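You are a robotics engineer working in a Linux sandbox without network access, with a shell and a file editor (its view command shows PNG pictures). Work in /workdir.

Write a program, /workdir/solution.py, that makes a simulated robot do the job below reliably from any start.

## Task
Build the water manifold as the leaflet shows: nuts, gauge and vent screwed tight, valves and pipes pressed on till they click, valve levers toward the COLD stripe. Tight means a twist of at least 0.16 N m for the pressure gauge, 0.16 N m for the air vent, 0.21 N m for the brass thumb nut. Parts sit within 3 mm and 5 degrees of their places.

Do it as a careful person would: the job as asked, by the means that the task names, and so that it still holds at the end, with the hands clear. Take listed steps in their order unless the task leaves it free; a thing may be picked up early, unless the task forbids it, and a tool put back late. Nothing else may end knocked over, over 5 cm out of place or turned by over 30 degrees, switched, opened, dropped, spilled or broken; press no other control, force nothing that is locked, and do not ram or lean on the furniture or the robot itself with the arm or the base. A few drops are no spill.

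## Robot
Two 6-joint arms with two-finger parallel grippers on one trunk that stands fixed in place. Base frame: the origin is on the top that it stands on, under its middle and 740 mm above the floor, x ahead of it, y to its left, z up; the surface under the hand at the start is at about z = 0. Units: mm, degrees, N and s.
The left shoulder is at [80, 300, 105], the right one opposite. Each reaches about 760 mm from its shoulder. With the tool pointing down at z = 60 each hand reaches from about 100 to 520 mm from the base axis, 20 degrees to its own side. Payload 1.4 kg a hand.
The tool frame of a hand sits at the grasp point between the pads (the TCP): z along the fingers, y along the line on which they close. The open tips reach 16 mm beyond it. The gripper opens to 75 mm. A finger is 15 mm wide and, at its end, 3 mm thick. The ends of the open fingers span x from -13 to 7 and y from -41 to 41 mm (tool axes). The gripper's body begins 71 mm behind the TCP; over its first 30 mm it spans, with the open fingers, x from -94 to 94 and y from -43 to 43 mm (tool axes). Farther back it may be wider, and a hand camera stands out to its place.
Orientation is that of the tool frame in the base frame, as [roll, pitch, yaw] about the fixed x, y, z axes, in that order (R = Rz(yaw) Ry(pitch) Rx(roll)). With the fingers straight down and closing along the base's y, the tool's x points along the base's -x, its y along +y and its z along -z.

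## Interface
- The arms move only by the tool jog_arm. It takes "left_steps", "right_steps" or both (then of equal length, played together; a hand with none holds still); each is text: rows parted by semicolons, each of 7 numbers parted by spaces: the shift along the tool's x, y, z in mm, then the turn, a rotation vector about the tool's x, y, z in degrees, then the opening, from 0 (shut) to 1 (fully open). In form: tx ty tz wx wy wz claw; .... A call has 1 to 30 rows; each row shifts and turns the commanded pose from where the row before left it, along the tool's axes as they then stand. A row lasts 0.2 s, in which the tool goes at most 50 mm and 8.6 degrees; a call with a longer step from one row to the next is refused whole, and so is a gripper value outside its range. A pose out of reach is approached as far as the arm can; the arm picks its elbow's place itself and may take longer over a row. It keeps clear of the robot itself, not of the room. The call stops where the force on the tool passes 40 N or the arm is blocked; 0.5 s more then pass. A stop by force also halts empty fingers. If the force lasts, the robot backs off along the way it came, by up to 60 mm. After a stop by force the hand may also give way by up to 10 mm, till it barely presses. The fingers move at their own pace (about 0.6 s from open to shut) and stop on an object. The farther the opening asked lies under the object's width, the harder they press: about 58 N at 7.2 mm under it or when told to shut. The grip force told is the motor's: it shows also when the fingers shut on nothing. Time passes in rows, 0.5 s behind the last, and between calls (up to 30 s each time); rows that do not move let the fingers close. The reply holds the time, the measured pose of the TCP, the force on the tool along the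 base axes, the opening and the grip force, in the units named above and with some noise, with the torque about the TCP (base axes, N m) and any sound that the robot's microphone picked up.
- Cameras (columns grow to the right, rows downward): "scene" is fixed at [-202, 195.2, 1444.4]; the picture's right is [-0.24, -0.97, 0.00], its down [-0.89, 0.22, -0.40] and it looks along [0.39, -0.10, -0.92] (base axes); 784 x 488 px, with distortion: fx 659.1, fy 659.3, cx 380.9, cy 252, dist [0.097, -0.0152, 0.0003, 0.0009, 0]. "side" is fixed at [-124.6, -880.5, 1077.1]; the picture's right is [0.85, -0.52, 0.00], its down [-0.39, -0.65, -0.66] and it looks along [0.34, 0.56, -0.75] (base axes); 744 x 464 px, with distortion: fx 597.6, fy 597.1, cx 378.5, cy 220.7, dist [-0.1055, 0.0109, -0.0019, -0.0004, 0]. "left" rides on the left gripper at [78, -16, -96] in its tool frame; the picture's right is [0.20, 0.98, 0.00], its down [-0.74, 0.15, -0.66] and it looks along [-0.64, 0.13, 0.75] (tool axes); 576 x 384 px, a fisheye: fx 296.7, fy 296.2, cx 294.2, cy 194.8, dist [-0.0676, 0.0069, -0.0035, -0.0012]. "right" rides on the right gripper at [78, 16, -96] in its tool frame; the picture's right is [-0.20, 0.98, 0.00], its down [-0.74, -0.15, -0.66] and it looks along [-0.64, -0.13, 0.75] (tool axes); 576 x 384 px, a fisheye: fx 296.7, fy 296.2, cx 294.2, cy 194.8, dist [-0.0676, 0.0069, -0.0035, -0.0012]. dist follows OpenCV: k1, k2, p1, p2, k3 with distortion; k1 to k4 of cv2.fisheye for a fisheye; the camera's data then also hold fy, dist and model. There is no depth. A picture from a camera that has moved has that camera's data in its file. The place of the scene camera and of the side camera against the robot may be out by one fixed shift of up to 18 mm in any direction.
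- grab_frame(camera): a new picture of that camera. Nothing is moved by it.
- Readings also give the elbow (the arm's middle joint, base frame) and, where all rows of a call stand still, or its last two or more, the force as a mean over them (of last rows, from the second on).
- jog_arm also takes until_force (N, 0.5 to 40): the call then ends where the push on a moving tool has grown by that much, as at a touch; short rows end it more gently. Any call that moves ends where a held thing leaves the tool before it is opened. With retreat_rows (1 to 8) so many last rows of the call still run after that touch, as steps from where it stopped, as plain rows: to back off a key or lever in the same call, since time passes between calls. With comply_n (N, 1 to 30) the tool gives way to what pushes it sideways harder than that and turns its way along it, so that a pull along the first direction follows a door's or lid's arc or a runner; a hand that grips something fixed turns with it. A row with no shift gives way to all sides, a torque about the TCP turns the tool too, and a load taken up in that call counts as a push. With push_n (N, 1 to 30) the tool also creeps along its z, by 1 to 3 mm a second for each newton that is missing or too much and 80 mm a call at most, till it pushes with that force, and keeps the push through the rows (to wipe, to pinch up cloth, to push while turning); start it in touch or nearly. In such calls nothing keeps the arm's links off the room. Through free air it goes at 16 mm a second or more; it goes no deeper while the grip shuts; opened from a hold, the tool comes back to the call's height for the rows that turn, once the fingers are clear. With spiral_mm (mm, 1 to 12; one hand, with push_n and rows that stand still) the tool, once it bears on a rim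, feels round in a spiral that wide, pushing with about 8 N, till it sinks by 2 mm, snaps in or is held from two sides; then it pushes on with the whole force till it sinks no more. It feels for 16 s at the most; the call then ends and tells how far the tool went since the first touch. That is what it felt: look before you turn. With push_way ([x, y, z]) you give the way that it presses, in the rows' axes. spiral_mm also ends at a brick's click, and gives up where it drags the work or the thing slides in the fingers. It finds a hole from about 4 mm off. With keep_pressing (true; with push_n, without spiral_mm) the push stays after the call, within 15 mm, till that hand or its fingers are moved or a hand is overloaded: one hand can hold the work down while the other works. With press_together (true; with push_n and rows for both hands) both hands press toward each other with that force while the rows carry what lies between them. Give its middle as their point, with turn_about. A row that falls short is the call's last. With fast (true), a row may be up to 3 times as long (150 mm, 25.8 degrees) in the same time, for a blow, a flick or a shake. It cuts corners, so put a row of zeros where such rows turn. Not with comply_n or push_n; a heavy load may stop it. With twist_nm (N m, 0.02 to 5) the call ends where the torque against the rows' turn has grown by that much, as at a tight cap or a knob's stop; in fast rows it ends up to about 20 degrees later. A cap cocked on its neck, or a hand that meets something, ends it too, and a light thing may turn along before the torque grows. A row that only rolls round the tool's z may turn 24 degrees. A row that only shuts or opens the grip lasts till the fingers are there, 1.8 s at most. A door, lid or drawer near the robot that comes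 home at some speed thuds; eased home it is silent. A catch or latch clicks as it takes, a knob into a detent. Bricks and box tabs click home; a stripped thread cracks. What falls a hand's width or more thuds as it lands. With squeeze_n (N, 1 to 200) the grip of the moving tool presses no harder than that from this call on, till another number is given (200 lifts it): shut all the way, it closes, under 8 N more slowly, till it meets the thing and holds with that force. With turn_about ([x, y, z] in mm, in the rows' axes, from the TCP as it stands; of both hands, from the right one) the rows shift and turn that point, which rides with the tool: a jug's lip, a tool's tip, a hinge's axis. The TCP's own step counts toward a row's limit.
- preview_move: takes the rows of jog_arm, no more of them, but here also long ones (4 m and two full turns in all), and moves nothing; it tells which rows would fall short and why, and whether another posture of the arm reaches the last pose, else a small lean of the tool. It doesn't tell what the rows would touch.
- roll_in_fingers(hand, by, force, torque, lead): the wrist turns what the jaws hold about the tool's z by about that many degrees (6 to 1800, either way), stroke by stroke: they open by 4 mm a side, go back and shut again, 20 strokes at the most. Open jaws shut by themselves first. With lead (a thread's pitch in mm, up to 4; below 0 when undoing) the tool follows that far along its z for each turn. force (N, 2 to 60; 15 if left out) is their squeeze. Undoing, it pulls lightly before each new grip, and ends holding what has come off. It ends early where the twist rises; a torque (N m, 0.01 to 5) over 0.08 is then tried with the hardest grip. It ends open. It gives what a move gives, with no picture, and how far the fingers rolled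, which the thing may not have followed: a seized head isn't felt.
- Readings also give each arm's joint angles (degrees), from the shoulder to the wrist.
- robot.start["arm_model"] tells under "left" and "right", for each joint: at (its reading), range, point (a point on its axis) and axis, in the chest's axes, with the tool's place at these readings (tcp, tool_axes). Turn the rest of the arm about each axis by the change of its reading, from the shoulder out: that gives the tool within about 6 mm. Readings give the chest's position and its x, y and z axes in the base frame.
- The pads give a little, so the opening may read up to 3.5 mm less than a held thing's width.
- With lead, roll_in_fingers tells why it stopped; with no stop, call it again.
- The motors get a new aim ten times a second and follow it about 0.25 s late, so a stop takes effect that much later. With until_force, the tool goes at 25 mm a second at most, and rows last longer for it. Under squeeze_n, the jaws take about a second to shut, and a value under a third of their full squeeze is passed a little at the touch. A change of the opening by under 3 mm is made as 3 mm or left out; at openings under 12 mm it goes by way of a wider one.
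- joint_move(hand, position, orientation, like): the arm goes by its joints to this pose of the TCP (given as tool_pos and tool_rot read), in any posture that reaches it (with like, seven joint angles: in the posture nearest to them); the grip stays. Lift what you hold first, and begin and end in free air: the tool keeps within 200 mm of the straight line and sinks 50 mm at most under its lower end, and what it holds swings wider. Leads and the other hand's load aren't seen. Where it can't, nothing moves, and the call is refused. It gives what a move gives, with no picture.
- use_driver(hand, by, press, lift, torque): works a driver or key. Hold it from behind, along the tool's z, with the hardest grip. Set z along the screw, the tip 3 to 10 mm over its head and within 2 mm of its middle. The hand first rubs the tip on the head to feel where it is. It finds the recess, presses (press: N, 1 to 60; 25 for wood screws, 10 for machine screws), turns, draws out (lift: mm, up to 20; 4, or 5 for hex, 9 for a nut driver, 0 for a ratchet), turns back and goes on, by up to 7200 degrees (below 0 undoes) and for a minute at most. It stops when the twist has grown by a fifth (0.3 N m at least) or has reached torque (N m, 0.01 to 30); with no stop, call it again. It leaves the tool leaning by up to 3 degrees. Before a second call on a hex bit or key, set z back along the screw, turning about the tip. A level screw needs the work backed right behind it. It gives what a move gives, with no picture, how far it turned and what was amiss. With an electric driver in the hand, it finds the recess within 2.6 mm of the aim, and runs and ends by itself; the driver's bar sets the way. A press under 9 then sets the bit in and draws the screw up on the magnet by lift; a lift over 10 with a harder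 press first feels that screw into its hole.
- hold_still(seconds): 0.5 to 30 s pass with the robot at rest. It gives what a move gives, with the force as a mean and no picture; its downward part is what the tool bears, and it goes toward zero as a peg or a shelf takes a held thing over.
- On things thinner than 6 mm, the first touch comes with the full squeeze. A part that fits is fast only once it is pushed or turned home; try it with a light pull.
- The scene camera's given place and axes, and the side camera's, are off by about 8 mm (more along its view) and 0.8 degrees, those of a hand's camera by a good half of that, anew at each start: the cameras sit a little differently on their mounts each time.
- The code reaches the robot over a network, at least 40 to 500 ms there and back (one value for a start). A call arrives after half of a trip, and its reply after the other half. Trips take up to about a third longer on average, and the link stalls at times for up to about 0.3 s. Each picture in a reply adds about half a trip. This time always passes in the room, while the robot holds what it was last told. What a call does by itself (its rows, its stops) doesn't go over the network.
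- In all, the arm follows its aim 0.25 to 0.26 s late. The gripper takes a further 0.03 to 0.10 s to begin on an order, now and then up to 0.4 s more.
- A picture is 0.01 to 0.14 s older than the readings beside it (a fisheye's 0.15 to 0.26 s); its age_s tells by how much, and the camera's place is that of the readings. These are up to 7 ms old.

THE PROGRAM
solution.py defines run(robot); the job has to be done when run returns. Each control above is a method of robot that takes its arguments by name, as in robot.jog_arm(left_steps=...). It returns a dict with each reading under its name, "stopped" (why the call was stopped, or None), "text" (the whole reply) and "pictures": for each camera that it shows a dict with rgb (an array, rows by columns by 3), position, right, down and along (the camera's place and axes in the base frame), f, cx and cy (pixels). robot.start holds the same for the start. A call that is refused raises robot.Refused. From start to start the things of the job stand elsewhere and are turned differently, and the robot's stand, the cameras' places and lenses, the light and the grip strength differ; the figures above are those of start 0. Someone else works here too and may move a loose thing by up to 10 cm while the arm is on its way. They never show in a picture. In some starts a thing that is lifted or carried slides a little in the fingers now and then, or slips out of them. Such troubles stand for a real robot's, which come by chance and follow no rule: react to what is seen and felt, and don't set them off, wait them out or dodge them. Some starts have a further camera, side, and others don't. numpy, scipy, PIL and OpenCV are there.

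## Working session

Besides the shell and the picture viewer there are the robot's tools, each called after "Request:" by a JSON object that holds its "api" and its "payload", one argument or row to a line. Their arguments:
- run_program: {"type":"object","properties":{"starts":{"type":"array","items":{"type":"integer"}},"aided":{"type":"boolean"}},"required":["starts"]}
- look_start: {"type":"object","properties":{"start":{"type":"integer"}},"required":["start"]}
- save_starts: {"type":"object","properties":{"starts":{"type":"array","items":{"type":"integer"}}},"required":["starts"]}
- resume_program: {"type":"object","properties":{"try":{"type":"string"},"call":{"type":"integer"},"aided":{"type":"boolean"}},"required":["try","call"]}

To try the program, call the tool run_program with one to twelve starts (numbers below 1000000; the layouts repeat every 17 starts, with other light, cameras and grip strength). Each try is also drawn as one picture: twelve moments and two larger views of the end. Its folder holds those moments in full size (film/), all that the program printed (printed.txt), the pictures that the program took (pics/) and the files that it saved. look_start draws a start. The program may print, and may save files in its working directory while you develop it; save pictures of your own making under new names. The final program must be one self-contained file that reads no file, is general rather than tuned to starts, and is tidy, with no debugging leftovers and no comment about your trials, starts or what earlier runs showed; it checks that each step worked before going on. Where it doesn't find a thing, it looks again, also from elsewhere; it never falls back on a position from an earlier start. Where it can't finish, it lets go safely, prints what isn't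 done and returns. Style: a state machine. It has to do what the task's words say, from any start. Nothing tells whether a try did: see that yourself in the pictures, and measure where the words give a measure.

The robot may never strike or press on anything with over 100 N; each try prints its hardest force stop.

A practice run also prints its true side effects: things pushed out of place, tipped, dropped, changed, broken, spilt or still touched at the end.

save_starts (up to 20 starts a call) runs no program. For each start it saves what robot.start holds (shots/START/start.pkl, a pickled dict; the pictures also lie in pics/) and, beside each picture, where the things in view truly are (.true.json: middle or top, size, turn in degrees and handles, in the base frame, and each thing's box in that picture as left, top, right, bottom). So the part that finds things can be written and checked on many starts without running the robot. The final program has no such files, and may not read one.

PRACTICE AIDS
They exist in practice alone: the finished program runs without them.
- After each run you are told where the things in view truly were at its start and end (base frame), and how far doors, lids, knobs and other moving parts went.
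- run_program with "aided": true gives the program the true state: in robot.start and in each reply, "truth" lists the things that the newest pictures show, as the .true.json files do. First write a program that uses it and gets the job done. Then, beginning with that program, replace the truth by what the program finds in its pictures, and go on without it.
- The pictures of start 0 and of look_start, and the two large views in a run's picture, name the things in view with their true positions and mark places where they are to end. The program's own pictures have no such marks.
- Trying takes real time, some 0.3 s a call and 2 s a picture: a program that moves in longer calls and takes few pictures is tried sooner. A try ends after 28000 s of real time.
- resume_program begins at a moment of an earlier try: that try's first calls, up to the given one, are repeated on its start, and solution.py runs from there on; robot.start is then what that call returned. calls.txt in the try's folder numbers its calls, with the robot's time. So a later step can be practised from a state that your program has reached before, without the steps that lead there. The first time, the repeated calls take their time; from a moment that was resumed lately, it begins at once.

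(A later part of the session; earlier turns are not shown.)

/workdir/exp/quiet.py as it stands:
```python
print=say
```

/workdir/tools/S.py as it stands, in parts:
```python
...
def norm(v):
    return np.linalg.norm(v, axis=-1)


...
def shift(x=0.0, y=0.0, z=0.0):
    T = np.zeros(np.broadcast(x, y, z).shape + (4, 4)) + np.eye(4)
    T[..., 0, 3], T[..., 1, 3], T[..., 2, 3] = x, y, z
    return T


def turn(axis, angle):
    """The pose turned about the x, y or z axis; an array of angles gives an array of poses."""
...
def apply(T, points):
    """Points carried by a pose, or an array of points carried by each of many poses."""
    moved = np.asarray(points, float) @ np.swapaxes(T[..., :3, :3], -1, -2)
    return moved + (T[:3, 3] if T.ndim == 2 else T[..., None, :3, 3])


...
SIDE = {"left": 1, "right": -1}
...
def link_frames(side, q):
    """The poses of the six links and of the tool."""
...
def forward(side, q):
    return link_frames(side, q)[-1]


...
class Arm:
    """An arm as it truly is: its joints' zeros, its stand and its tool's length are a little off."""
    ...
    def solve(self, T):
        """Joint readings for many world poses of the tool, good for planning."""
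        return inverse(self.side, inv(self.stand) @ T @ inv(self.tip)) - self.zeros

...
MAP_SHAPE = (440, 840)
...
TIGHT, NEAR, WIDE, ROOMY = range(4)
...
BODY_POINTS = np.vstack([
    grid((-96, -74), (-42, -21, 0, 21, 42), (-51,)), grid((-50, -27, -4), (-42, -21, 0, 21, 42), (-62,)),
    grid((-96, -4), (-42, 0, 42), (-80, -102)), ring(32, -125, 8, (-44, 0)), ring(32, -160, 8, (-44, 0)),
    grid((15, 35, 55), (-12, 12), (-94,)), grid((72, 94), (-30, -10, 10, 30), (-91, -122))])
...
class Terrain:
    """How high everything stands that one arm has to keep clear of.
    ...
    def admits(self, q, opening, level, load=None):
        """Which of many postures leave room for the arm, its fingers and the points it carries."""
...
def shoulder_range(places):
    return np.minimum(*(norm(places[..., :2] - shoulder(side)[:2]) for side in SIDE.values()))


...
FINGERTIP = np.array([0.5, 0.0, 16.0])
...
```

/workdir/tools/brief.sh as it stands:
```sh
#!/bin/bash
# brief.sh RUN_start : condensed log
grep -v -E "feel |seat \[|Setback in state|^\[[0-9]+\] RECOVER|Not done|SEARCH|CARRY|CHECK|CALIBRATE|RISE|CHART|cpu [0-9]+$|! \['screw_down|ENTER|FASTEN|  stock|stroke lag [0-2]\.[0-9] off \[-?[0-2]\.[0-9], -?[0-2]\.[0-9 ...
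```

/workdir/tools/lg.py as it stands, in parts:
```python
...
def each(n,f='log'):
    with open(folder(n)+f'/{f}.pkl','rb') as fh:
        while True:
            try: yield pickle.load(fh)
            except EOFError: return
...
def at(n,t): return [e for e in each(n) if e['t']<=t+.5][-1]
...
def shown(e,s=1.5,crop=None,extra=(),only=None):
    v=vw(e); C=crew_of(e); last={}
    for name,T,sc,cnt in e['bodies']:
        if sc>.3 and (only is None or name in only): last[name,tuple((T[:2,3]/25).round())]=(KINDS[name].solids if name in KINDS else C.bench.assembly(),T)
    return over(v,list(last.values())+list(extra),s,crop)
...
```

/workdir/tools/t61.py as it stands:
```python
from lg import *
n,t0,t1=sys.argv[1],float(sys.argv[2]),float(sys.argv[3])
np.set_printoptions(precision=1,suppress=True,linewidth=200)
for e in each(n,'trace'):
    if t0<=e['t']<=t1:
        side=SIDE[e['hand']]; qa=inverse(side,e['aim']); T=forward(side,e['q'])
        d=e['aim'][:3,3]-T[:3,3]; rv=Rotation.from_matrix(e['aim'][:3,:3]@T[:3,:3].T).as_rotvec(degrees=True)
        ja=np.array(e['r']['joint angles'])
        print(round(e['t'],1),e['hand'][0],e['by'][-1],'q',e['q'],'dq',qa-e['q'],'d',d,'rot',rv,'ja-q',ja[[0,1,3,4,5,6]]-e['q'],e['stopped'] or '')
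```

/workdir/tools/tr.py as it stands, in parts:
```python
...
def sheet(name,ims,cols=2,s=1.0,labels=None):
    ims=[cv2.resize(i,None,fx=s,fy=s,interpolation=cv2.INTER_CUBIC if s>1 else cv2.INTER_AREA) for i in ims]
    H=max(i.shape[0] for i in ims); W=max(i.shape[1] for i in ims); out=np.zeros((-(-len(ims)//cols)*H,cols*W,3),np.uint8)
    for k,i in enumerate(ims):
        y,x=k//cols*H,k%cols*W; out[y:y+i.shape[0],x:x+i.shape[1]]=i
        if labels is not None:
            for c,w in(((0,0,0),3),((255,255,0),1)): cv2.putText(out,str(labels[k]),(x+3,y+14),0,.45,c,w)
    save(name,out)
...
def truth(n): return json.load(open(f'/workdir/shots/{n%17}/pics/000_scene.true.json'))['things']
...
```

View /workdir/v/a.png

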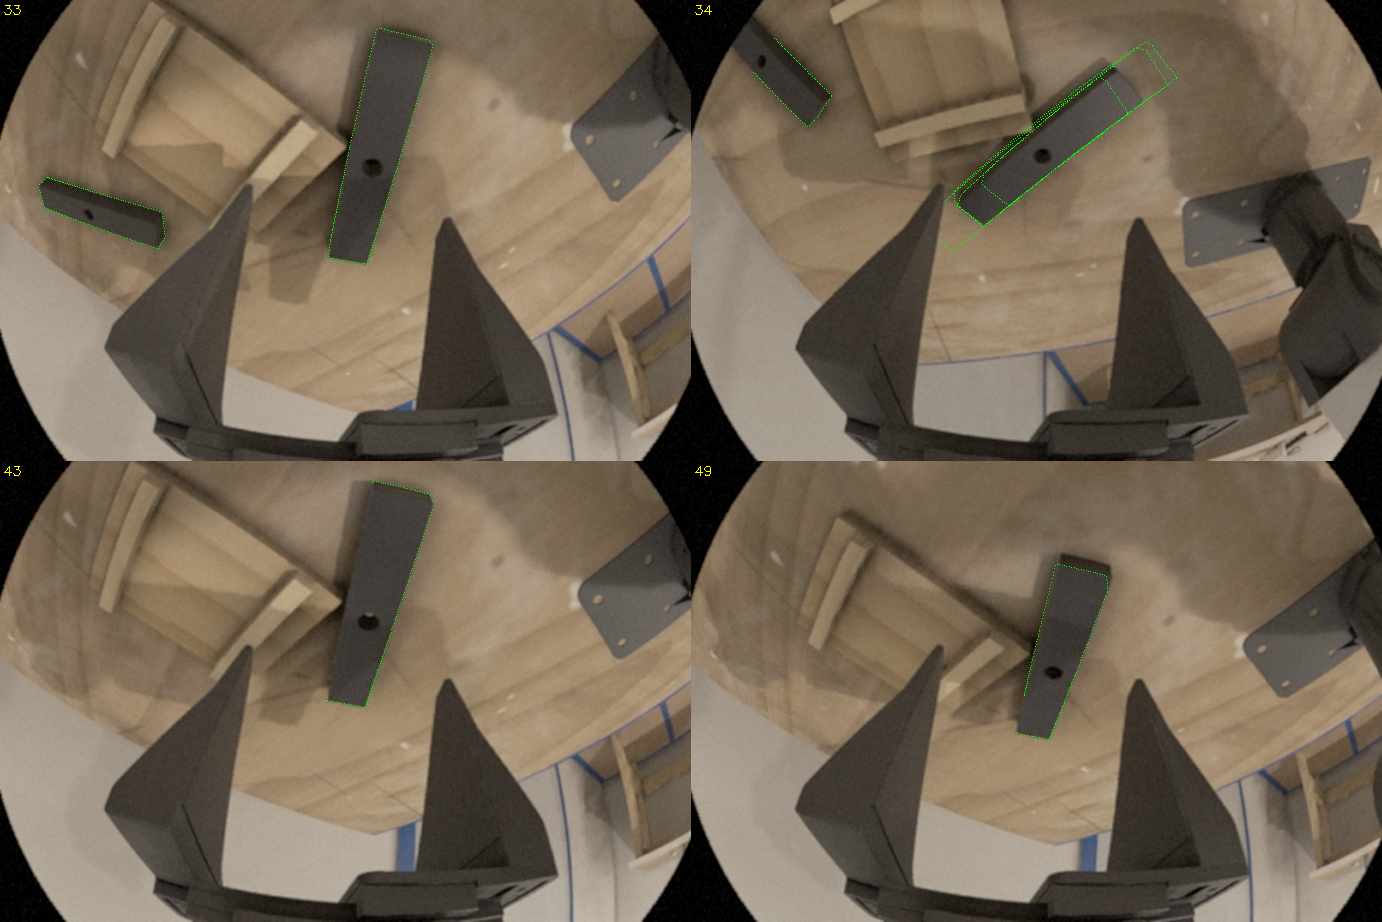

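```bash
cd /workdir && tools/brief.sh 016_start88 190 | awk -F'[][]' '($2>415 && $2<530) || ($2>1540 && $2<1870)' | grep -v "stroke lag"; cat src/02_arm.py src/05_terrain.py
```

```text
[420] PICK 3:clamp ([207,179,5],0.45)
[420] route right grip 3 tilt 10 finish 5 onward 5
[427] anchor False
[435] anchor False
[435] ## Setback the right hand met something 
[435] INSPECT 3:clamp ([205,180,18],0.82)
[441] anchor False
[446] PICK 3:clamp ([211,178,8],0.93)
[446] route right grip 11 tilt 20 finish 8 onward 8
[453] anchor False
[458] PICK 3:clamp ([205,180,18],0.84)
[458] route right grip 22 tilt 5 finish 10 onward 10
[464] anchor False
[464] ## Setback the right hand met something 
[464] INSPECT 3:clamp ([206,180,19],0.84)
[470] anchor False
[480] PICK 3:clamp ([209,182,7],0.92)
[480] route right grip 3 tilt 10 finish 5 onward 5
[493] anchor False
[501] anchor False
[501] ## Setback the right hand met something 
[501] INSPECT 3:clamp ([206,181,10],0.92)
[507] anchor False
[512] PICK 3:clamp ([208,180,10],0.92)
[512] route right grip 6 tilt 19 finish 999 onward 25
[520] anchor False
[1557] PICK 8:red valve ([311,-66,28],0.45)
[1557] route right grip 3 tilt 0 finish 1 onward 1
[1570] anchor False
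[1570] ## Setback the right hand does not come to rest where it should 
[1570] INSPECT 8:red valve ([313,-65,28],0.66)
[1576] PICK 8:red valve ([313,-64,30],0.68)
[1576] route right grip 10 tilt 0 finish 1 onward 1
[1589] #107 took q0.72 [312,-65,29] width 23.4 F [-0,0,-2]
[1602] peck [1,1,11] tilt 1 F [1,-0,6]
[1605] ! ['press','bear_down','exert'] heard: snap
[1605] exert 22 tool [400,-366,90] F [-0,-0,18]
[1606] exert 0 tool [401,-365,93] F [0,0,-0]
[1606] pressed True [-0,0,1]
[1611] placed? fit 0.70 n101 share 0.77 vis 1.00 [-0,-0,2,-0,-0,0] turned 0 fast True
[1611] truth red shutoff valve [-82,31,76] 1 1 [48,105] 
[1611] PICK 9:red valve ([421,-818,10],0.74)
[1611] route right grip 189 tilt 44 finish 999 onward 48
[1618] PICK 9:red valve ([415,-813,10],0.82)
[1618] route right grip 188 tilt 36 finish 999 onward 47
[1627] PICK 9:red valve ([436,-837,15],0.45)
[1627] route right grip 203 tilt 44 finish 999 onward 52
[1638] PICK 9:red valve ([414,-816,11],0.64)
[1638] route right grip 188 tilt 36 finish 999 onward 47
[1656] ## Setback the fingers did not get hold of the red valve 
[1656] PICK 9:red valve ([556,-779,11],0.82)
[1656] route right grip 222 [0,0,-24] tilt 50 finish 999 onward 59
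[1671] ## Setback the fingers did not get hold of the red valve 
[1671] INSPECT 9:red valve ([419,-817,11],0.68)
[1677] PICK 9:red valve ([420,-820,11],0.73)
[1677] route right grip 189 tilt 44 finish 999 onward 48
[1684] PICK 9:red valve ([416,-813,10],0.82)
[1684] route right grip 189 [0,0,24] tilt 44 finish 999 onward 48
[1697] #120 took q0.82 [415,-814,10] width 59.5 F [4,-8,-0]
[1697] stop at [226,-64,12]
[1716] PICK 9:red valve ([235,-37,11],0.45)
[1716] route left grip 134 tilt 45 finish 999 onward 22
[1722] anchor False
[1735] #123 took q0.72 [236,-33,10] width 37.4 F [-0,-0,-2]
[1735] stop at [180,-30,0]
[1754] PICK 9:red valve ([182,-36,28],0.45)
[1754] route right grip 3 tilt 0 finish 1 onward 1
[1760] anchor False
[1772] #126 took q0.69 [181,-36,32] width 24.1 F [0,-0,-2]
[1788] peck [0,1,11] tilt 1 F [1,-1,6]
[1791] ! ['press','bear_down','exert'] heard: snap
[1791] exert 22 tool [343,-366,89] F [0,0,20]
[1793] exert 0 tool [344,-364,92] F [-3,1,-0]
[1793] pressed True [-0,0,0]
[1797] placed? fit 0.73 n98 share 0.76 vis 1.00 [-0,-0,1,0,0,0] turned 0 fast True
[1797] truth red shutoff valve [-26,31,76] 1 1 [48,105] 
[1797] INSPECT 10:red valve ([553,-800,10],0.66)
[1806] PICK 10:red valve ([562,-808,11],0.63)
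[1806] ## Setback there is no way to grip the red valve 
[1806] INSPECT 10:red valve ([562,-808,11],0.63)
[1817] PICK 10:red valve ([569,-812,11],0.76)
[1817] ## Setback there is no way to grip the red valve 
[1817] INSPECT 10:red valve ([569,-812,11],0.76)
[1820] PICK 10:red valve ([557,-800,10],0.68)
[1820] ## Setback there is no way to grip the red valve 
[1820] INSPECT 10:red valve ([557,-800,10],0.68)
[1823] PICK 10:red valve ([562,-805,11],0.77)
[1823] ## Setback there is no way to grip the red valve 
[1823] INSPECT 10:red valve ([562,-805,11],0.77)
[1826] PICK 10:red valve ([568,-811,11],0.8)
[1826] ## Setback there is no way to grip the red valve 
[1826] INSPECT 10:red valve ([568,-811,11],0.8)
[1837] PICK 10:red valve ([566,-804,11],0.47)
[1837] INSPECT 10:red valve ([566,-804,11],0.47)
[1844] INSPECT 10:red valve ([554,-797,11],0.41)
[1847] PICK 10:red valve ([565,-806,10],0.77)
[1847] ## Setback there is no way to grip the red valve 
[1847] INSPECT 10:red valve ([565,-806,10],0.77)
[1858] PICK 10:red valve ([564,-808,10],0.77)
[1858] ## Setback there is no way to grip the red valve 
[1858] INSPECT 10:red valve ([564,-808,10],0.77)
[1868] PICK 10:red valve ([564,-805,10],0.8)
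[1868] ## Setback there is no way to grip the red valve 
[1868] INSPECT 10:red valve ([564,-805,10],0.8)


# -------------------------------------------------------------------------------- kinematics

SIDE = {"left": 1, "right": -1}
LIMITS = np.array([[-148, 173], [-88, 118], [2, 175], [-88, 88], [2, 178], [-118, 118]], float)
UPPER_ARM, FOREARM, FOREARM_BEND = 264.0, np.hypot(245, 60), np.degrees(np.arctan2(60, 245))
WRIST_LINK = 73.9
TOOL = np.array([44.0, 0.0, 166.3])
MAST = np.array([-15.0, 0.0])
HOME = np.array([0.0, 25.0, 75.0, 81.0, 90.0, 0.0])
LINK_MASSES = ((1, 1.3, (0, 0, 130)), (2, 1.0, (-50, 0, 130)), (3, 0.45, (0, 0, 50)),
               (4, 0.4, (0, 0, 20)), (5, 0.75, (5, 0, 75)))


def shoulder(side):
    return np.array([60.0, 300.0 * side, 105.0])


def link_frames(side, q):
    """The poses of the six links and of the tool."""
    q = np.moveaxis(np.asarray(q, float), -1, 0)
    steps = (shift(*shoulder(side)) @ turn("z", -side * q[0]),
             shift(20) @ turn("y", q[1]),
             shift(z=UPPER_ARM) @ turn("y", q[2]),
             shift(-60, 0, 245) @ turn("y", q[3]),
             shift(z=WRIST_LINK) @ turn("x", -side * (q[4] - 90)),
             turn("z", -side * q[5]),
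             shift(*TOOL))
    return list(itertools.accumulate(steps, np.matmul))


def forward(side, q):
    return link_frames(side, q)[-1]


def inverse(side, T):
    """The joint angles for tool poses; NaN where they are out of reach."""
    wrist = T[..., :3, 3] - T[..., :3, :3] @ TOOL - shoulder(side)
    azimuth = heading(wrist)
    R = turn("z", -azimuth) @ T
    lean = -np.degrees(np.arcsin(np.clip(R[..., 1, 2], -1, 1)))
    pitch = np.arctan2(R[..., 0, 2], R[..., 2, 2]) % (2 * np.pi)
    roll = heading((turn("x", -lean) @ turn("y", -np.degrees(pitch)) @ R)[..., 0])
    r = norm(wrist[..., :2]) - 20 - WRIST_LINK * np.sin(pitch)
    h = wrist[..., 2] - WRIST_LINK * np.cos(pitch)
    cosine = (r * r + h * h - UPPER_ARM ** 2 - FOREARM ** 2) / (2 * UPPER_ARM * FOREARM)
    bend = np.arccos(np.where(np.abs(cosine) <= 1, cosine, np.nan))
    q2 = np.degrees(np.arctan2(r, h)
                    - np.arctan2(FOREARM * np.sin(bend), UPPER_ARM + FOREARM * np.cos(bend)))
    q3 = np.degrees(bend) + FOREARM_BEND
    return np.stack([-side * azimuth, q2, q3, np.degrees(pitch) - q2 - q3,
                     90 - side * lean, -side * roll], -1)


def margin(q):
    """How far the joints are from their nearest limit."""
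    return np.nan_to_num(np.minimum(q - LIMITS[:, 0], LIMITS[:, 1] - q).min(-1), nan=-99.0)


def joint_axes(side, frames):
    signs = (-side, 1, 1, 1, -side, -side)
    return np.array([s * F[:3, k] for F, k, s in zip(frames, (2, 1, 1, 1, 0, 2), signs)])


def jacobian(side, q, point):
    """How a point of the tool moves (m) and turns when each joint turns by 1 rad."""
    frames = link_frames(side, q)
    axes, pivots = joint_axes(side, frames), np.array([F[:3, 3] for F in frames[:6]])
    return np.c_[np.cross(axes, (apply(frames[6], point) - pivots) / 1000), axes]


def gravity_torque(side, q):
    frames = link_frames(side, q)
    axes, pivots = joint_axes(side, frames), np.array([F[:3, 3] for F in frames[:6]])
    torque = np.zeros(6)
    for link, mass, centre in LINK_MASSES:
        arm = (apply(frames[link], centre) - pivots)[:link + 1] / 1000
        torque[:link + 1] += 9.81 * mass * (arm[:, 1] * -axes[:link + 1, 0]
                                            + arm[:, 0] * axes[:link + 1, 1])
    return torque


class Arm:
    """An arm as it truly is: its joints' zeros, its stand and its tool's length are a little off."""

    USUAL = np.array([-0.15, 0.25, -0.2, 0, -0.2, 0.15, 0, 0.8, 1.8, 0, -0.65, -1.4])
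    SPREAD = np.array([0.35, 0.6, 0.45, 2.3, 0.8, 1.8, 1.5, 1.2, 1.5, 0.4, 0.55, 0.7])
    FLEX = np.array([0, 0.02, 0.13, 0, 0, 0])
    PLAY = np.array([0.13, 0, 0, 0.14, 0.14, 0.14])

    def __init__(self, side, errors=USUAL):
        self.side, self.tip = side, shift(z=errors[11])
        self.zeros = errors[:6] + self.sag(HOME, 0.0)
        tilt = turned_about(shoulder(side), np.r_[errors[9:11], 0])
        astray = tilt @ forward(side, HOME + self.zeros) @ self.tip - forward(side, HOME)
        self.stand = shift(*(errors[6:9] * [1, side, 1] - astray[:3, 3])) @ tilt
        self.offsets, self.wariness = errors[:6], 0.0

    def sag(self, q, slack):
        """How far the links lie from their motors; slack is the first joint's, from -1 to 1."""
        torque = gravity_torque(self.side, q)
        return self.FLEX * torque + self.PLAY * np.r_[slack, np.tanh(torque[1:] / 0.1)]

    def frames(self, q):
        """World poses of the links and the tool for many joint readings, good for planning."""
        return [self.stand @ F for F in link_frames(self.side, q + self.zeros)]

    def solve(self, T):
        """Joint readings for many world poses of the tool, good for planning."""
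        return inverse(self.side, inv(self.stand) @ T @ inv(self.tip)) - self.zeros

    def room(self, q):
        """How far the joints are from their nearest limit, or the wrist from meeting the forearm."""
        return np.fmin(margin(q), 92.5 - self.offsets[3] - 0.1 * q[..., 1] - q[..., 3])

    def reach(self, T):
        return self.room(self.solve(T))

    def tool(self, q, slack=0.0):
        return self.stand @ forward(self.side, q + self.offsets + self.sag(q, slack)) @ self.tip

    def exact(self, T, slack=0.0):
        q = self.solve(T)
        return q + self.zeros - self.offsets - self.sag(q, slack)


# ------------------------------------------------------------------- obstacles and free paths

CELL = 2.5
CORNER = np.array([-250.0, -1100.0])
MAP_SHAPE = (440, 840)
TALL = 2000.0
TIGHT, NEAR, WIDE, ROOMY = range(4)
MARGINS = (2.5, 7.5, 15.0, 45.0)
HEADROOM = (1.5, 1.5, 10.0, 35.0)
PARKED = np.array([0.0, -35.0, 95.0, -15.0, 90.0, 0.0])
BODY_POINTS = np.vstack([
    grid((-96, -74), (-42, -21, 0, 21, 42), (-51,)), grid((-50, -27, -4), (-42, -21, 0, 21, 42), (-62,)),
    grid((-96, -4), (-42, 0, 42), (-80, -102)), ring(32, -125, 8, (-44, 0)), ring(32, -160, 8, (-44, 0)),
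    grid((15, 35, 55), (-12, 12), (-94,)), grid((72, 94), (-30, -10, 10, 30), (-91, -122))])
BODY_BERTHS, FINGER_BERTH = np.interp(BODY_POINTS[:, 0], (-70, -4, 15), (72, 65, 48)), 44.0


def cells(xy):
    """Row and column of places in the maps."""
    index = ((xy - CORNER) / CELL + 0.5).astype(np.int32)
    return (np.clip(index[..., 0], 0, MAP_SHAPE[0] - 1), np.clip(index[..., 1], 0, MAP_SHAPE[1] - 1))


def map_places():
    return np.moveaxis(np.indices(MAP_SHAPE), 0, -1) * CELL + CORNER


def grown(heights, by):
    square, cross = np.ones((3, 3), np.uint8), cv2.getStructuringElement(cv2.MORPH_CROSS, (3, 3))
    for k in range(round(by / CELL)):
        heights = cv2.dilate(heights, square if k % 2 else cross)
    return heights


def height_map(bodies):
    pieces = [apply(T, piece) for solids, T in bodies for solid in solids for piece in solid.pieces]
    heights = np.zeros(MAP_SHAPE, np.float32)
    for P in sorted(pieces, key=lambda P: P[:, 2].max()):
        corners = ((P[:, 1::-1] - CORNER[::-1]) / CELL).round().astype(np.int32)
        cv2.fillConvexPoly(heights, cv2.convexHull(corners), max(float(P[:, 2].max()), 0.0))
    return heights


@functools.cache
def finger_points(opening):
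    """Points all over both fingers, close enough together that no part fits between them."""
    points = []
    for s in (-1, 1):
        corners = finger_corners(opening, s)
        for a, b, count in zip(corners, corners[1:], (1, 2, 1, 2, 2)):
            for section in np.linspace(a, b, count, endpoint=False):
                front, edge, back, _ = section
                steps = int(norm(edge - back) / 13) + 2
                points += [front, *np.linspace(edge, back, steps)]
        points += list(np.linspace(*corners[-1, 1:3], 5))
    return np.array(points)


class Terrain:
    """How high everything stands that one arm has to keep clear of.

    Long ways are to stay above the floor, for what has not been seen or has been moved since.
    """

    def __init__(self, heights, arm, floor):
        self.arm, self.maps = arm, []
        heights = heights.copy()
        self.add_column(heights, shoulder(-arm.side), 65)
        self.add_column(heights, MAST, 58)
        self.links = grown(heights, MARGINS[ROOMY])
        self.add_column(self.links, MAST, 66 + MARGINS[ROOMY])
        self.add_column(heights, shoulder(arm.side), 55, 110.0)
        for before, now in itertools.pairwise((0,) + MARGINS[:ROOMY]):
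            heights = grown(heights, now - before)
            self.maps.append(heights)
        self.maps[WIDE:] = np.maximum(heights, floor), np.maximum(self.links, floor)

    @staticmethod
    def add_column(heights, place, radius, top=TALL):
        row, column = cells(np.asarray(place, float)[:2])
        cv2.circle(heights, (int(column), int(row)), round(radius / CELL), top, -1)

    def clear(self, points, level):
        floor = self.maps[level][cells(points[..., :2])] + HEADROOM[level]
        return (points[..., 2] >= floor).all(-1)

    def admits(self, q, opening, level, load=None):
        """Which of many postures leave room for the arm, its fingers and the points it carries."""
        ok = self.arm.room(q) > 1.0
        frames = self.arm.frames(q[ok])
        elbow, wrist, roll, tool = frames[2], frames[3], frames[5], frames[6] @ self.arm.tip
        links = np.concatenate([apply(elbow, [(0, 0, 0), (-60, 0, 80), (-60, 0, 160)]),
                                apply(wrist, [(0, 0, 0)]), apply(roll, [(0, 0, 0)])], -2)
        body = apply(tool, BODY_POINTS)
        body[..., 2] -= np.minimum(0.06 * body[..., 2], 4)
        free = self.clear(links, ROOMY) & self.clear(body, max(level, NEAR))
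        points = finger_points(opening) if load is None else np.vstack([finger_points(opening), load])
        free[free] = self.clear(apply(tool[free], points), level)
        folded = free & (norm(tool[:, :3, 3] - shoulder(self.arm.side)) < 420)
        near = apply(inv(frames[1][folded]) @ tool[folded], np.vstack([BODY_POINTS, points]))
        near[..., 2] -= near[..., 2].clip(0, UPPER_ARM)
        berths = np.r_[BODY_BERTHS, np.full(len(points), FINGER_BERTH)] + self.arm.wariness
        free[folded] = (norm(near) > berths).all(-1)
        ok[ok] = free
        return ok


def raised(q, by, drawn_in=0.0):
    """The posture with the shoulder leaned back, which lifts the hand."""
    lifted = q + np.array([0, -by - drawn_in, drawn_in, 0, 0, 0])
    return np.clip(lifted, LIMITS[:, 0] + 3, LIMITS[:, 1] - 3) if by or drawn_in else q


JOINT_SWEEP = np.array([8.0, 8.0, 7.0, 4.5, 3.5, 3.0])


def travel_cost(a, b):
    return norm((a - b) * JOINT_SWEEP)


def close_set(waypoints):
    return np.vstack([np.linspace(a, b, int(travel_cost(a, b) / 6) + 3)
                      for a, b in itertools.pairwise(waypoints)])


def ways_up(arm, q):
    """Postures above a given one: straight up where the arm can, else leaning out or drawn back."""
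    side, tool = arm.side, forward(arm.side, q)
    across = np.cross(UP, unit((tool[:3, 3] - shoulder(side)) * [1, 1, 0]))
    found = [q]
    for height in (25, 50, 85, 130, 190):
        options = inverse(side, np.array([shift(z=height) @ turned_about(tool[:3, 3], -lean * across) @ tool
                                          for lean in (0, 5, 10, 18, 30)]))
        found += list(options[arm.room(options) > 2][:1])
    return found + [raised(q, *lift) for lift in ((8, 0), (18, 0), (32, 0), (48, 0), (12, 20), (25, 35))]


def find_path(terrain, start, goal, opening, load=None, may_escape=True):
    """Joint waypoints from start to goal, or None. Margins narrow only close to both ends."""
    for zones in (((70, 1e9, WIDE), (35, 70, NEAR), (12, 35, TIGHT)),
                  ((170, 1e9, WIDE), (80, 170, NEAR), (25, 80, TIGHT))):
        path = search_path(terrain, start, goal, opening, load, zones)
        if path is not None:
            return path
    above = ways_up(terrain.arm, start)[2]
    if may_escape and not terrain.admits(start[None], opening, WIDE, load)[0]:
        path = find_path(terrain, above, goal, opening, load, False)
    return path and [start, *path]


def search_path(terrain, start, goal, opening, load, zones):
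    known = {}

    def free(a, b):
        key = (a.tobytes(), b.tobytes())
        if key not in known:
            q = np.linspace(a, b, int(travel_cost(a, b) / 12) + 2)
            away = np.minimum(travel_cost(q, start), travel_cost(q, goal))
            known[key] = all(terrain.admits(q[(away > low) & (away <= high)], opening, level, load).all()
                             for low, high, level in zones)
        return known[key]

    def cost(path):
        return sum(travel_cost(a, b) for a, b in itertools.pairwise(path))

    exits = [q for q in ways_up(terrain.arm, start) if free(start, q)]
    entries = [q for q in ways_up(terrain.arm, goal) if free(q, goal)]
    for path in sorted(([start, a, b, goal] for a in exits for b in entries), key=cost):
        if free(path[1], path[2]):
            return path
    chance = np.random.default_rng(len(known))
    stops = np.clip(raised((start + goal) / 2, 25) + chance.normal(0, 1, (400, 6)) * [30, 25, 30, 30, 30, 60],
                    LIMITS[:, 0] + 3, LIMITS[:, 1] - 3)
    stops = stops[terrain.admits(stops, opening, WIDE, load)]
    for stop in sorted(stops, key=lambda q: cost([start, q, goal]))[:60]:
        before = next((a for a in exits if free(a, stop)), None)
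        after = None if before is None else next((b for b in entries if free(stop, b)), None)
        if after is not None:
            return [start, before, stop, after, goal]
    return None
```

```bash
cd /workdir/tools && grep -E "^\[(4[2-9][0-9]|50[0-9])\]" ../runs/016_start88/say.txt | grep -E "!" | cut -c1-220; python t61.py 016_start88 426 436; python t61.py 016_start88 1560 1571;  python - <<'E'
from lg import *
R='016_start88'
for t in each(R,'trace'):
    if 1638<t['t']<1672 or 1684<t['t']<1698: print(round(t['t'],1),t['by'][-1],t['q'].round(),t['tool'][:3,3].round(),t['tool'][:3,2],t['opening'],t['r']['wrist_force'],t['r']['grip_width'])
last=None
for e in each(R):
    x=[(x['centre'],x['yaw']) for x in e['truth'] if 'red shutoff' in x['name'] and x['centre'][1]<-700]
    if x!=last and x: print(e['n'],round(e['t']),x); last=x
ims=[shown(at(R,t),1.2) for t in (1645,1662,1806,1817)]
sheet('a',ims,2,labels=[1645,1662,1806,1817])
E
```

```text
427.0 r anchor q [  1.3 -35.1  94.9 -14.5  90.5  -0.6] dq [-0.4  0.  -0.2 -0.1 -0.4  0.3] d [-0.7 -0.4  1.2] rot [-0.1 -0.2  0.1] ja-q [-0.1 -0.1  0.   0.1 -0.1  0.1] 
431.7 r follow q [  81.2   51.9   42.8   77.2   99.4 -101.9] dq [ 0.1  0.4 -0.   0.2  0.5 -0.7] d [ 0.  -0.4 -2.8] rot [-0.8 -0.4  0.8] ja-q [-0.   0.1 -0.1  0.2  0.1  0. ] 
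434.2 r settle q [  82.9   51.5   45.6   75.7  103.8 -101.2] dq [ 1.5  1.6  3.2 -2.2  2.3  2.4] d [ -7.6  -2.8 -25.2] rot [-2.2 -1.8 -1. ] ja-q [ 0.  -0.1  0.1 -0.1  0.1 -0. ] 
435.3 r anchor q [  82.9   51.3   45.8   75.6  103.9 -101.2] dq [ 0.   0.2 -0.2  0.1 -0.1  0. ] d [-0.4  0.5 -0.6] rot [-0.   0.1  0. ] ja-q [ 0.   0.1 -0.3  0.2 -0.   0. ] 
1563.2 r follow q [39.1 20.1 83.7 69.6 90.2 35.2] dq [-0.6  1.5 -1.5  0.8  0.1  0.2] d [ 5.  -1.2 -2.8] rot [-0.7  0.6 -0.8] ja-q [-0.   0.  -0.1  0.1  0.  -0. ] 
1566.1 r settle q [40.7 23.5 85.9 67.4 92.2 36.2] dq [-0.6  1.5 -0.4  0.3  0.2  0. ] d [ 2.8 -3.2 -7.2] rot [-1.1  0.9 -0.6] ja-q [-0.1 -0.   0.1 -0.   0.   0. ] 
1568.5 r settle q [40.3 24.2 85.5 67.8 91.9 35.9] dq [-0.5  1.4 -0.5  0.3  0.4  0.2] d [ 3.4 -2.8 -6.3] rot [-1.1  0.7 -0.7] ja-q [-0.  -0.  -0.   0.1 -0.1  0. ] 
1569.6 r anchor q [40.2 24.2 85.5 67.9 91.8 35.9] dq [ 0.1  0.   0.  -0.1  0.1  0. ] d [-0.2  0.5 -0.3] rot [-0.1 -0.1  0.1] ja-q [ 0.   0.   0.   0.   0.  -0.1] 
1644.2 follow [-57.  63.  21.  53.  91.  -4.] [ 404. -821.   94.] [ 0.37 -0.53 -0.76] 75 [2.1, -2.3, 1.3] 74.9
1647.0 settle [-55.  60.  36.  40.  92.  -3.] [ 420. -819.   53.] [ 0.37 -0.53 -0.76] 75 [0.0, -0.8, 2.1] 74.9
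1649.7 settle [-55.  60.  38.  41.  93.  -3.] [ 416. -814.   40.] [ 0.35 -0.51 -0.78] 75 [1.7, -2.3, 0.8] 74.9
1651.1 glide [-55.  66.  27.  46.  93.  -2.] [ 419. -818.   28.] [ 0.34 -0.49 -0.8 ] 75 [-5.7, 6.9, -1.4] 74.9
1652.4 relax [-55.  67.  27.  47.  93.  -2.] [ 417. -815.   17.] [ 0.33 -0.48 -0.82] 75 [4.1, -5.2, 0.4] 74.9
1653.4 set_opening [-55.  67.  28.  47.  93.  -3.] [ 417. -815.   17.] [ 0.33 -0.48 -0.82] 75 [3.3, -4.8, 1.8] 74.9
1655.5 glide [-55.  61.  35.  42.  93.  -2.] [ 417. -816.   38.] [ 0.35 -0.51 -0.79] 75 [0.2, 0.6, -2.2] 74.9
1660.7 follow [-41.  62.  30.  33. 108.  10.] [ 539. -773.   91.] [ 0.39 -0.7  -0.6 ] 75 [1.0, -1.5, 1.7] 74.9
1663.6 settle [-39.  69.  25.  35. 111.  14.] [ 553. -758.   42.] [ 0.34 -0.69 -0.64] 75 [-8.5, 6.4, -1.2] 74.9
1665.1 glide [-39.  69.  32.  29. 111.  14.] [ 554. -758.   18.] [ 0.33 -0.69 -0.65] 75 [8.5, -6.9, 0.1] 74.9
1666.7 set_opening [-39.  68.  32.  30. 111.  14.] [ 553. -758.   24.] [ 0.33 -0.69 -0.64] 0 [-3.6, 2.4, -1.4] 0.0
1668.0 relax [-39.  68.  30.  30. 111.  14.] [ 555. -759.   30.] [ 0.34 -0.69 -0.64] 0 [-3.7, 2.8, -0.8] 0.0
1669.6 set_opening [-39.  69.  29.  31. 111.  14.] [ 555. -759.   31.] [ 0.34 -0.69 -0.64] 75 [-5.5, 4.3, 0.2] 74.9
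1671.3 glide [-39.  70.  24.  36. 111.  14.] [ 555. -757.   45.] [ 0.34 -0.69 -0.64] 75 [-5.8, 6.3, 0.1] 74.9
1684.4 follow [-57.  50.  50.  29.  91.  -4.] [ 410. -827.   84.] [ 0.42 -0.6  -0.68] 75 [4.2, -6.6, 1.3] 74.9
1688.9 follow [-60.  52.  46.  35.  72. -25.] [ 408. -821.   94.] [ 0.63 -0.4  -0.67] 75 [-3.2, 6.4, -2.0] 74.9
1691.8 settle [-59.  54.  50.  32.  75. -22.] [ 413. -813.   48.] [ 0.58 -0.38 -0.72] 75 [-0.2, -1.2, 2.2] 74.9
1693.5 glide [-59.  55.  54.  27.  75. -22.] [ 413. -812.   21.] [ 0.58 -0.38 -0.72] 75 [0.0, -1.2, 0.7] 74.9
1695.2 set_opening [-59.  55.  54.  27.  75. -22.] [ 414. -812.   20.] [ 0.58 -0.38 -0.72] 0 [-0.3, -0.4, 1.7] 59.5
1696.9 glide [-59.  54.  49.  32.  74. -22.] [ 414. -812.   47.] [ 0.59 -0.37 -0.72] 0 [4.7, -8.5, -0.3] 59.5
1 18 [([415.0, -813.0, 11.0], 123.0), ([560.0, -777.0, 11.0], -41.0)]
118 1677 [([415.0, -813.0, 11.0], 123.0), ([563.0, -809.0, 11.0], -17.0)]
121 1697 [([416.0, -810.0, 35.0], 124.0), ([563.0, -809.0, 11.0], -17.0)]
122 1708 [([563.0, -809.0, 11.0], -17.0)]
```

View /workdir/v/a.png

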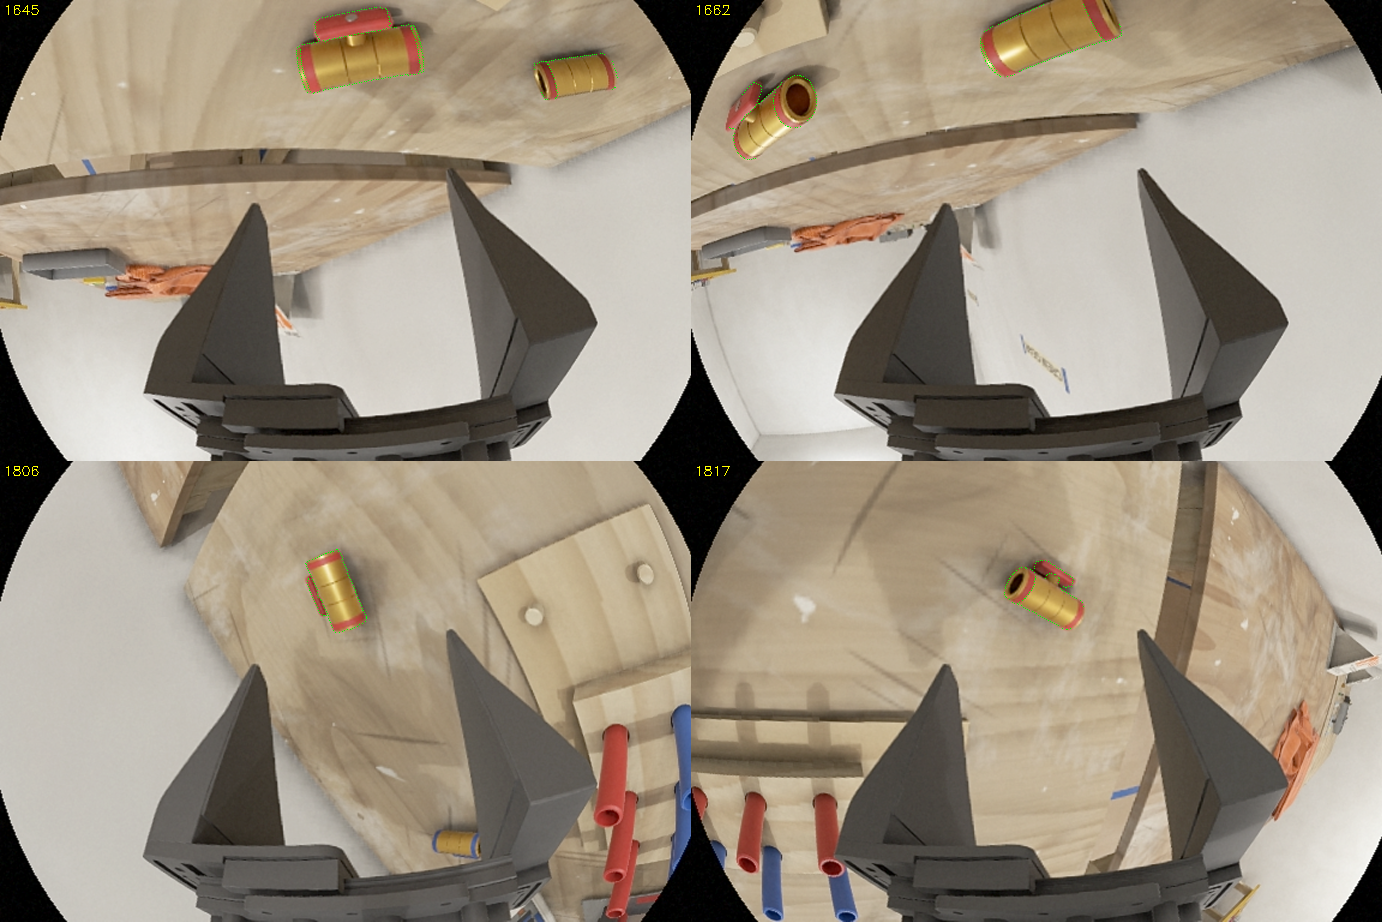

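```bash
cd /workdir/tools && python - <<'E'
from lg import *
R='016_start88'
for t in each(R,'trace'):
    if 426<t['t']<436 or 455<t['t']<465: print(round(t['t'],1),t['by'][-1],t['q'].round(),t['tool'][:3,3].round(),t['tool'][:3,2],t['opening'],t['r']['wrist_force'],t['text'],t['stopped'])
E
cat t44.py
```

```text
427.0 anchor [  1. -35.  95. -14.  90.  -1.] [ 325. -300.  624.] [0.74 0.04 0.67] 41 [0.2, -1.7, -1.3] [] None
431.7 follow [  81.   52.   43.   77.   99. -102.] [213. 184.  75.] [ 0.15  0.07 -0.99] 75 [-0.3, -6.0, -1.7] [] None
434.2 settle [  83.   52.   46.   76.  104. -101.] [210. 183.  71.] [ 0.22  0.05 -0.97] 42 [-0.3, -6.5, -1.1] ['right hand out of reach, approached as far as the arm can: row 4 (row 4: the arm would meet the other arm; short by 7.0 mm and 1.0 degrees)'] None
435.3 anchor [  83.   51.   46.   76.  104. -101.] [210. 182.  72.] [ 0.22  0.05 -0.97] 42 [-0.3, -2.9, -1.7] [] None
457.9 follow [  82.   50.   48.   72.  110. -102.] [230. 185.  81.] [ 0.32  0.07 -0.95] 75 [-0.4, 2.0, 1.9] [] None
461.0 follow [  81.   49.   44.   77.   95. -102.] [197. 185.  88.] [ 0.07  0.11 -0.99] 75 [0.6, 0.4, -0.7] [] None
463.3 settle [  82.   49.   47.   75.   95. -102.] [197. 184.  77.] [ 0.07  0.1  -0.99] 42 [0.5, 1.5, 0.8] ['right hand out of reach, approached as far as the arm can: row 4 (row 4: the arm would meet the other arm; short by 4.0 mm and 0.0 degrees)'] None
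464.4 anchor [  81.   49.   46.   75.   95. -102.] [197. 184.  77.] [ 0.07  0.1  -0.99] 42 [0.4, -1.8, -0.6] [] None
# reachability of every part of a layout with truth poses (FROM script for world.py)
import time as _t
out=[]
for n in map(int,os.environ['LAYOUTS'].split()):
    w=R.__new__(R); w.grab_frame=lambda k:dict(pictures={k:w.pics0[k]}); w.__init__(n)
    crew=Fitter(w); B=crew.bench; B.plate,B.rack=w.plate,w.rack; B.chart.seen[:]=1; B.chart.wood[:]=1
    L=[f for f in w.fixed if f[0][0].colour==7][0]; B.chart.wood[height_map([L])[::4,::4]>0]=0; B.chart.wood[(CHART[...,1]>w.yw)|(CHART[...,0]>800)|(CHART[...,1]<w.yw-1600)]=0
    for h in crew.hands: h.arm=w.H[h.name].arm
    B.loose=[Part(t.kind,t.pose,.7,hole=t.hole) for t in w.things]; B.chart.mark(B.bodies()); line=[]
    for st in B.steps:
        ps=sorted(B.parts(st.kind),key=lambda p:shoulder_range(p.centre))
        if not ps: line.append(f'{st.kind.name}:MISSING'); st.placed=True; continue
        p=ps[0]; B.find_top(p); t0=_t.process_time(); ro=Route(B,crew.hands,p,st); c=ro.pick(crew.busy); dt=_t.process_time()-t0
        if c is None: line.append(f'[{st.kind.name} {p.centre[:2].round().astype(int).tolist()} r{shoulder_range(p.centre):.0f} NONE {"grip" if ro.stops is None else "route"}]')
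        else:
            tot=ro.grip_costs(c[0],p.askew(c[1])[None],draw_of(p))[0][:,c[3]].min()+ro.onward[c[0]][c[3]]
            line.append(f'{st.kind.name.split()[-1][:2]}{tot:.0f}'+(f'<{c[0].name[0]} {c[1].round().astype(int).tolist()}>' if c[1].any() else '')+(f'({dt:.0f}s)' if dt>4 else ''))
        B.loose.remove(p); st.placed=True
    print(n,' '.join(line),flush=True)
sys.exit()
```

```bash
cd /workdir/tools && python - <<'E'
from lg import *
for n in range(17):
    T=[(round(float(shoulder_range(np.array(t['centre'])))),t['name'].split()[-1],[round(x) for x in t['centre'][:2]]) for t in truth(n) if 'centre' in t and any(k in t['name'] for k in ('valve','nut','gauge','vent','clamp','bar','pipe'))]
    print(n,sorted(T)[::-1][:4],'near',sorted(T)[:1])
arm=Arm(-1); terr=Terrain(np.zeros(MAP_SHAPE,np.float32),arm,0.)
for roll in (0,45,70,90,110,-70,-90,-110):
  out=[]
  for tilt in (20,30,40,45,50,55,60,65):
    r=np.arange(500,800,2.); T=turn('z',-40)@shift(r,0*r,0*r+6)@turn('y',180-tilt)@turn('z',roll)@shift(*-FINGERTIP)
    T=shift(60,-300)@T; q=arm.solve(T); ok=terr.admits(q,0,TIGHT)
    out.append((tilt,int(r[ok&(q[:,2]>40)].max(initial=0)),int(r[ok&(q[:,2]>25)].max(initial=0))))
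  print(roll,out)
# other-arm stops
for R,ts in (('016_start88',(434.2,463.3)),):
    for t in each(R,'trace'):
        if any('meet the other' in l for l in t['text']):
            T=forward(SIDE[t['hand']],t['q']); P=apply(T,BODY_POINTS); d=norm(P[:,:2]-[60,300]); k=d.argmin(); print(R,round(t['t']),d.min().round(),P[k].round(),BODY_POINTS[k], [round(norm(F[:2,3]-[60,300])) for F in link_frames(-1,t['q'])[3:]],t['text'][0][-60:])
E
grep -h -o "row [0-9]*: the arm would[^;]*" ../runs/01[3-6]*/say.txt | sed 's/row [0-9]*: //' | sort | uniq -c
```

```text
0 [(562, 'nut', [609, 419]), (519, 'valve', [484, 1]), (501, 'valve', [543, -433]), (491, 'valve', [498, -78])] near [(196, 'valve', [246, -237])]
1 [(630, 'nut', [653, 512]), (534, 'valve', [504, -4]), (522, 'valve', [578, -236]), (476, 'valve', [478, -73])] near [(131, 'gauge', [191, -301])]
2 [(492, 'valve', [505, -90]), (460, 'vent', [511, -207]), (454, 'valve', [453, 73]), (434, 'nut', [466, 453])] near [(92, 'valve', [152, -291])]
3 [(691, 'valve', [560, -777]), (624, 'valve', [415, -813]), (591, 'valve', [601, -537]), (521, 'gauge', [462, -632])] near [(218, 'bar', [196, -129])]
4 [(550, 'bar', [580, 478]), (518, 'valve', [512, 48]), (482, 'valve', [518, 149]), (470, 'nut', [526, 241])] near [(113, 'valve', [170, -275])]
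5 [(573, 'valve', [629, -230]), (515, 'bar', [547, 468]), (512, 'gauge', [552, -159]), (453, 'vent', [513, -289])] near [(149, 'nut', [209, 298])]
6 [(577, 'nut', [626, 410]), (548, 'valve', [607, -270]), (484, 'valve', [543, -277]), (480, 'gauge', [529, -200])] near [(203, 'valve', [168, 128])]
7 [(648, 'valve', [656, -555]), (553, 'valve', [609, -365]), (528, 'vent', [473, -629]), (504, 'valve', [396, -676])] near [(156, 'bar', [214, 274])]
8 [(574, 'valve', [632, -347]), (527, 'valve', [584, -244]), (488, 'gauge', [544, -365]), (434, 'nut', [481, 404])] near [(114, 'nut', [119, 397])]
9 [(607, 'gauge', [634, -102]), (522, 'valve', [575, -217]), (474, 'bar', [475, 528]), (472, 'valve', [425, 1])] near [(133, 'valve', [192, -285])]
10 [(547, 'bar', [500, 625]), (537, 'gauge', [561, -106]), (491, 'valve', [536, -180]), (476, 'vent', [472, 62])] near [(156, 'valve', [55, -144])]
11 [(584, 'nut', [616, 480]), (563, 'bar', [580, 515]), (495, 'gauge', [496, -66]), (478, 'valve', [538, -317])] near [(195, 'valve', [173, -141])]
12 [(545, 'valve', [605, -278]), (502, 'nut', [538, 452]), (493, 'bar', [531, 446]), (479, 'gauge', [491, -90])] near [(98, 'valve', [157, -315])]
13 [(572, 'valve', [592, -510]), (532, 'nut', [579, 417]), (511, 'vent', [569, -257]), (505, 'valve', [490, 36])] near [(137, 'gauge', [193, -268])]
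14 [(637, 'nut', [678, 146]), (599, 'valve', [626, -496]), (508, 'vent', [470, -600]), (477, 'gauge', [510, -458])] near [(97, 'valve', [135, -361])]
15 [(531, 'bar', [569, 451]), (525, 'valve', [580, -225]), (501, 'valve', [498, -57]), (454, 'vent', [512, -345])] near [(155, 'valve', [214, -282])]
16 [(534, 'nut', [581, 419]), (528, 'gauge', [564, -458]), (472, 'valve', [448, -31]), (464, 'valve', [504, -166])] near [(146, 'valve', [167, -400])]
0 [(20, 544, 556), (30, 590, 602), (40, 638, 648), (45, 658, 670), (50, 680, 692), (55, 0, 0), (60, 0, 0), (65, 0, 0)]
45 [(20, 556, 568), (30, 604, 614), (40, 648, 660), (45, 670, 680), (50, 690, 700), (55, 0, 0), (60, 0, 0), (65, 0, 0)]
70 [(20, 572, 584), (30, 618, 630), (40, 662, 674), (45, 682, 694), (50, 700, 712), (55, 718, 730), (60, 732, 744), (65, 0, 0)]
90 [(20, 588, 600), (30, 634, 646), (40, 676, 688), (45, 694, 706), (50, 712, 724), (55, 728, 738), (60, 740, 752), (65, 0, 0)]
110 [(20, 604, 616), (30, 648, 660), (40, 690, 700), (45, 708, 718), (50, 0, 0), (55, 0, 0), (60, 0, 0), (65, 0, 0)]
-70 [(20, 572, 584), (30, 618, 630), (40, 662, 674), (45, 682, 694), (50, 702, 712), (55, 718, 730), (60, 732, 744), (65, 0, 0)]
-90 [(20, 588, 600), (30, 634, 646), (40, 676, 688), (45, 694, 706), (50, 712, 724), (55, 728, 740), (60, 742, 752), (65, 0, 0)]
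-110 [(20, 604, 616), (30, 648, 660), (40, 690, 700), (45, 708, 718), (50, 0, 0), (55, 0, 0), (60, 0, 0), (65, 0, 0)]
016_start88 434 76.0 [ 84. 228. 153.] [ -96.  -42. -102.] [140, 132, 132, 176] m would meet the other arm; short by 7.0 mm and 1.0 degrees)
016_start88 463 75.0 [ 89. 231. 127.] [-96. -42. -51.] [152, 143, 143, 165] m would meet the other arm; short by 4.0 mm and 0.0 degrees)
016_start88 500 78.0 [ 94. 230. 131.] [-96. -42. -80.] [144, 138, 138, 176] m would meet the other arm; short by 9.0 mm and 1.0 degrees)
      8 the arm would meet the robot's body
```

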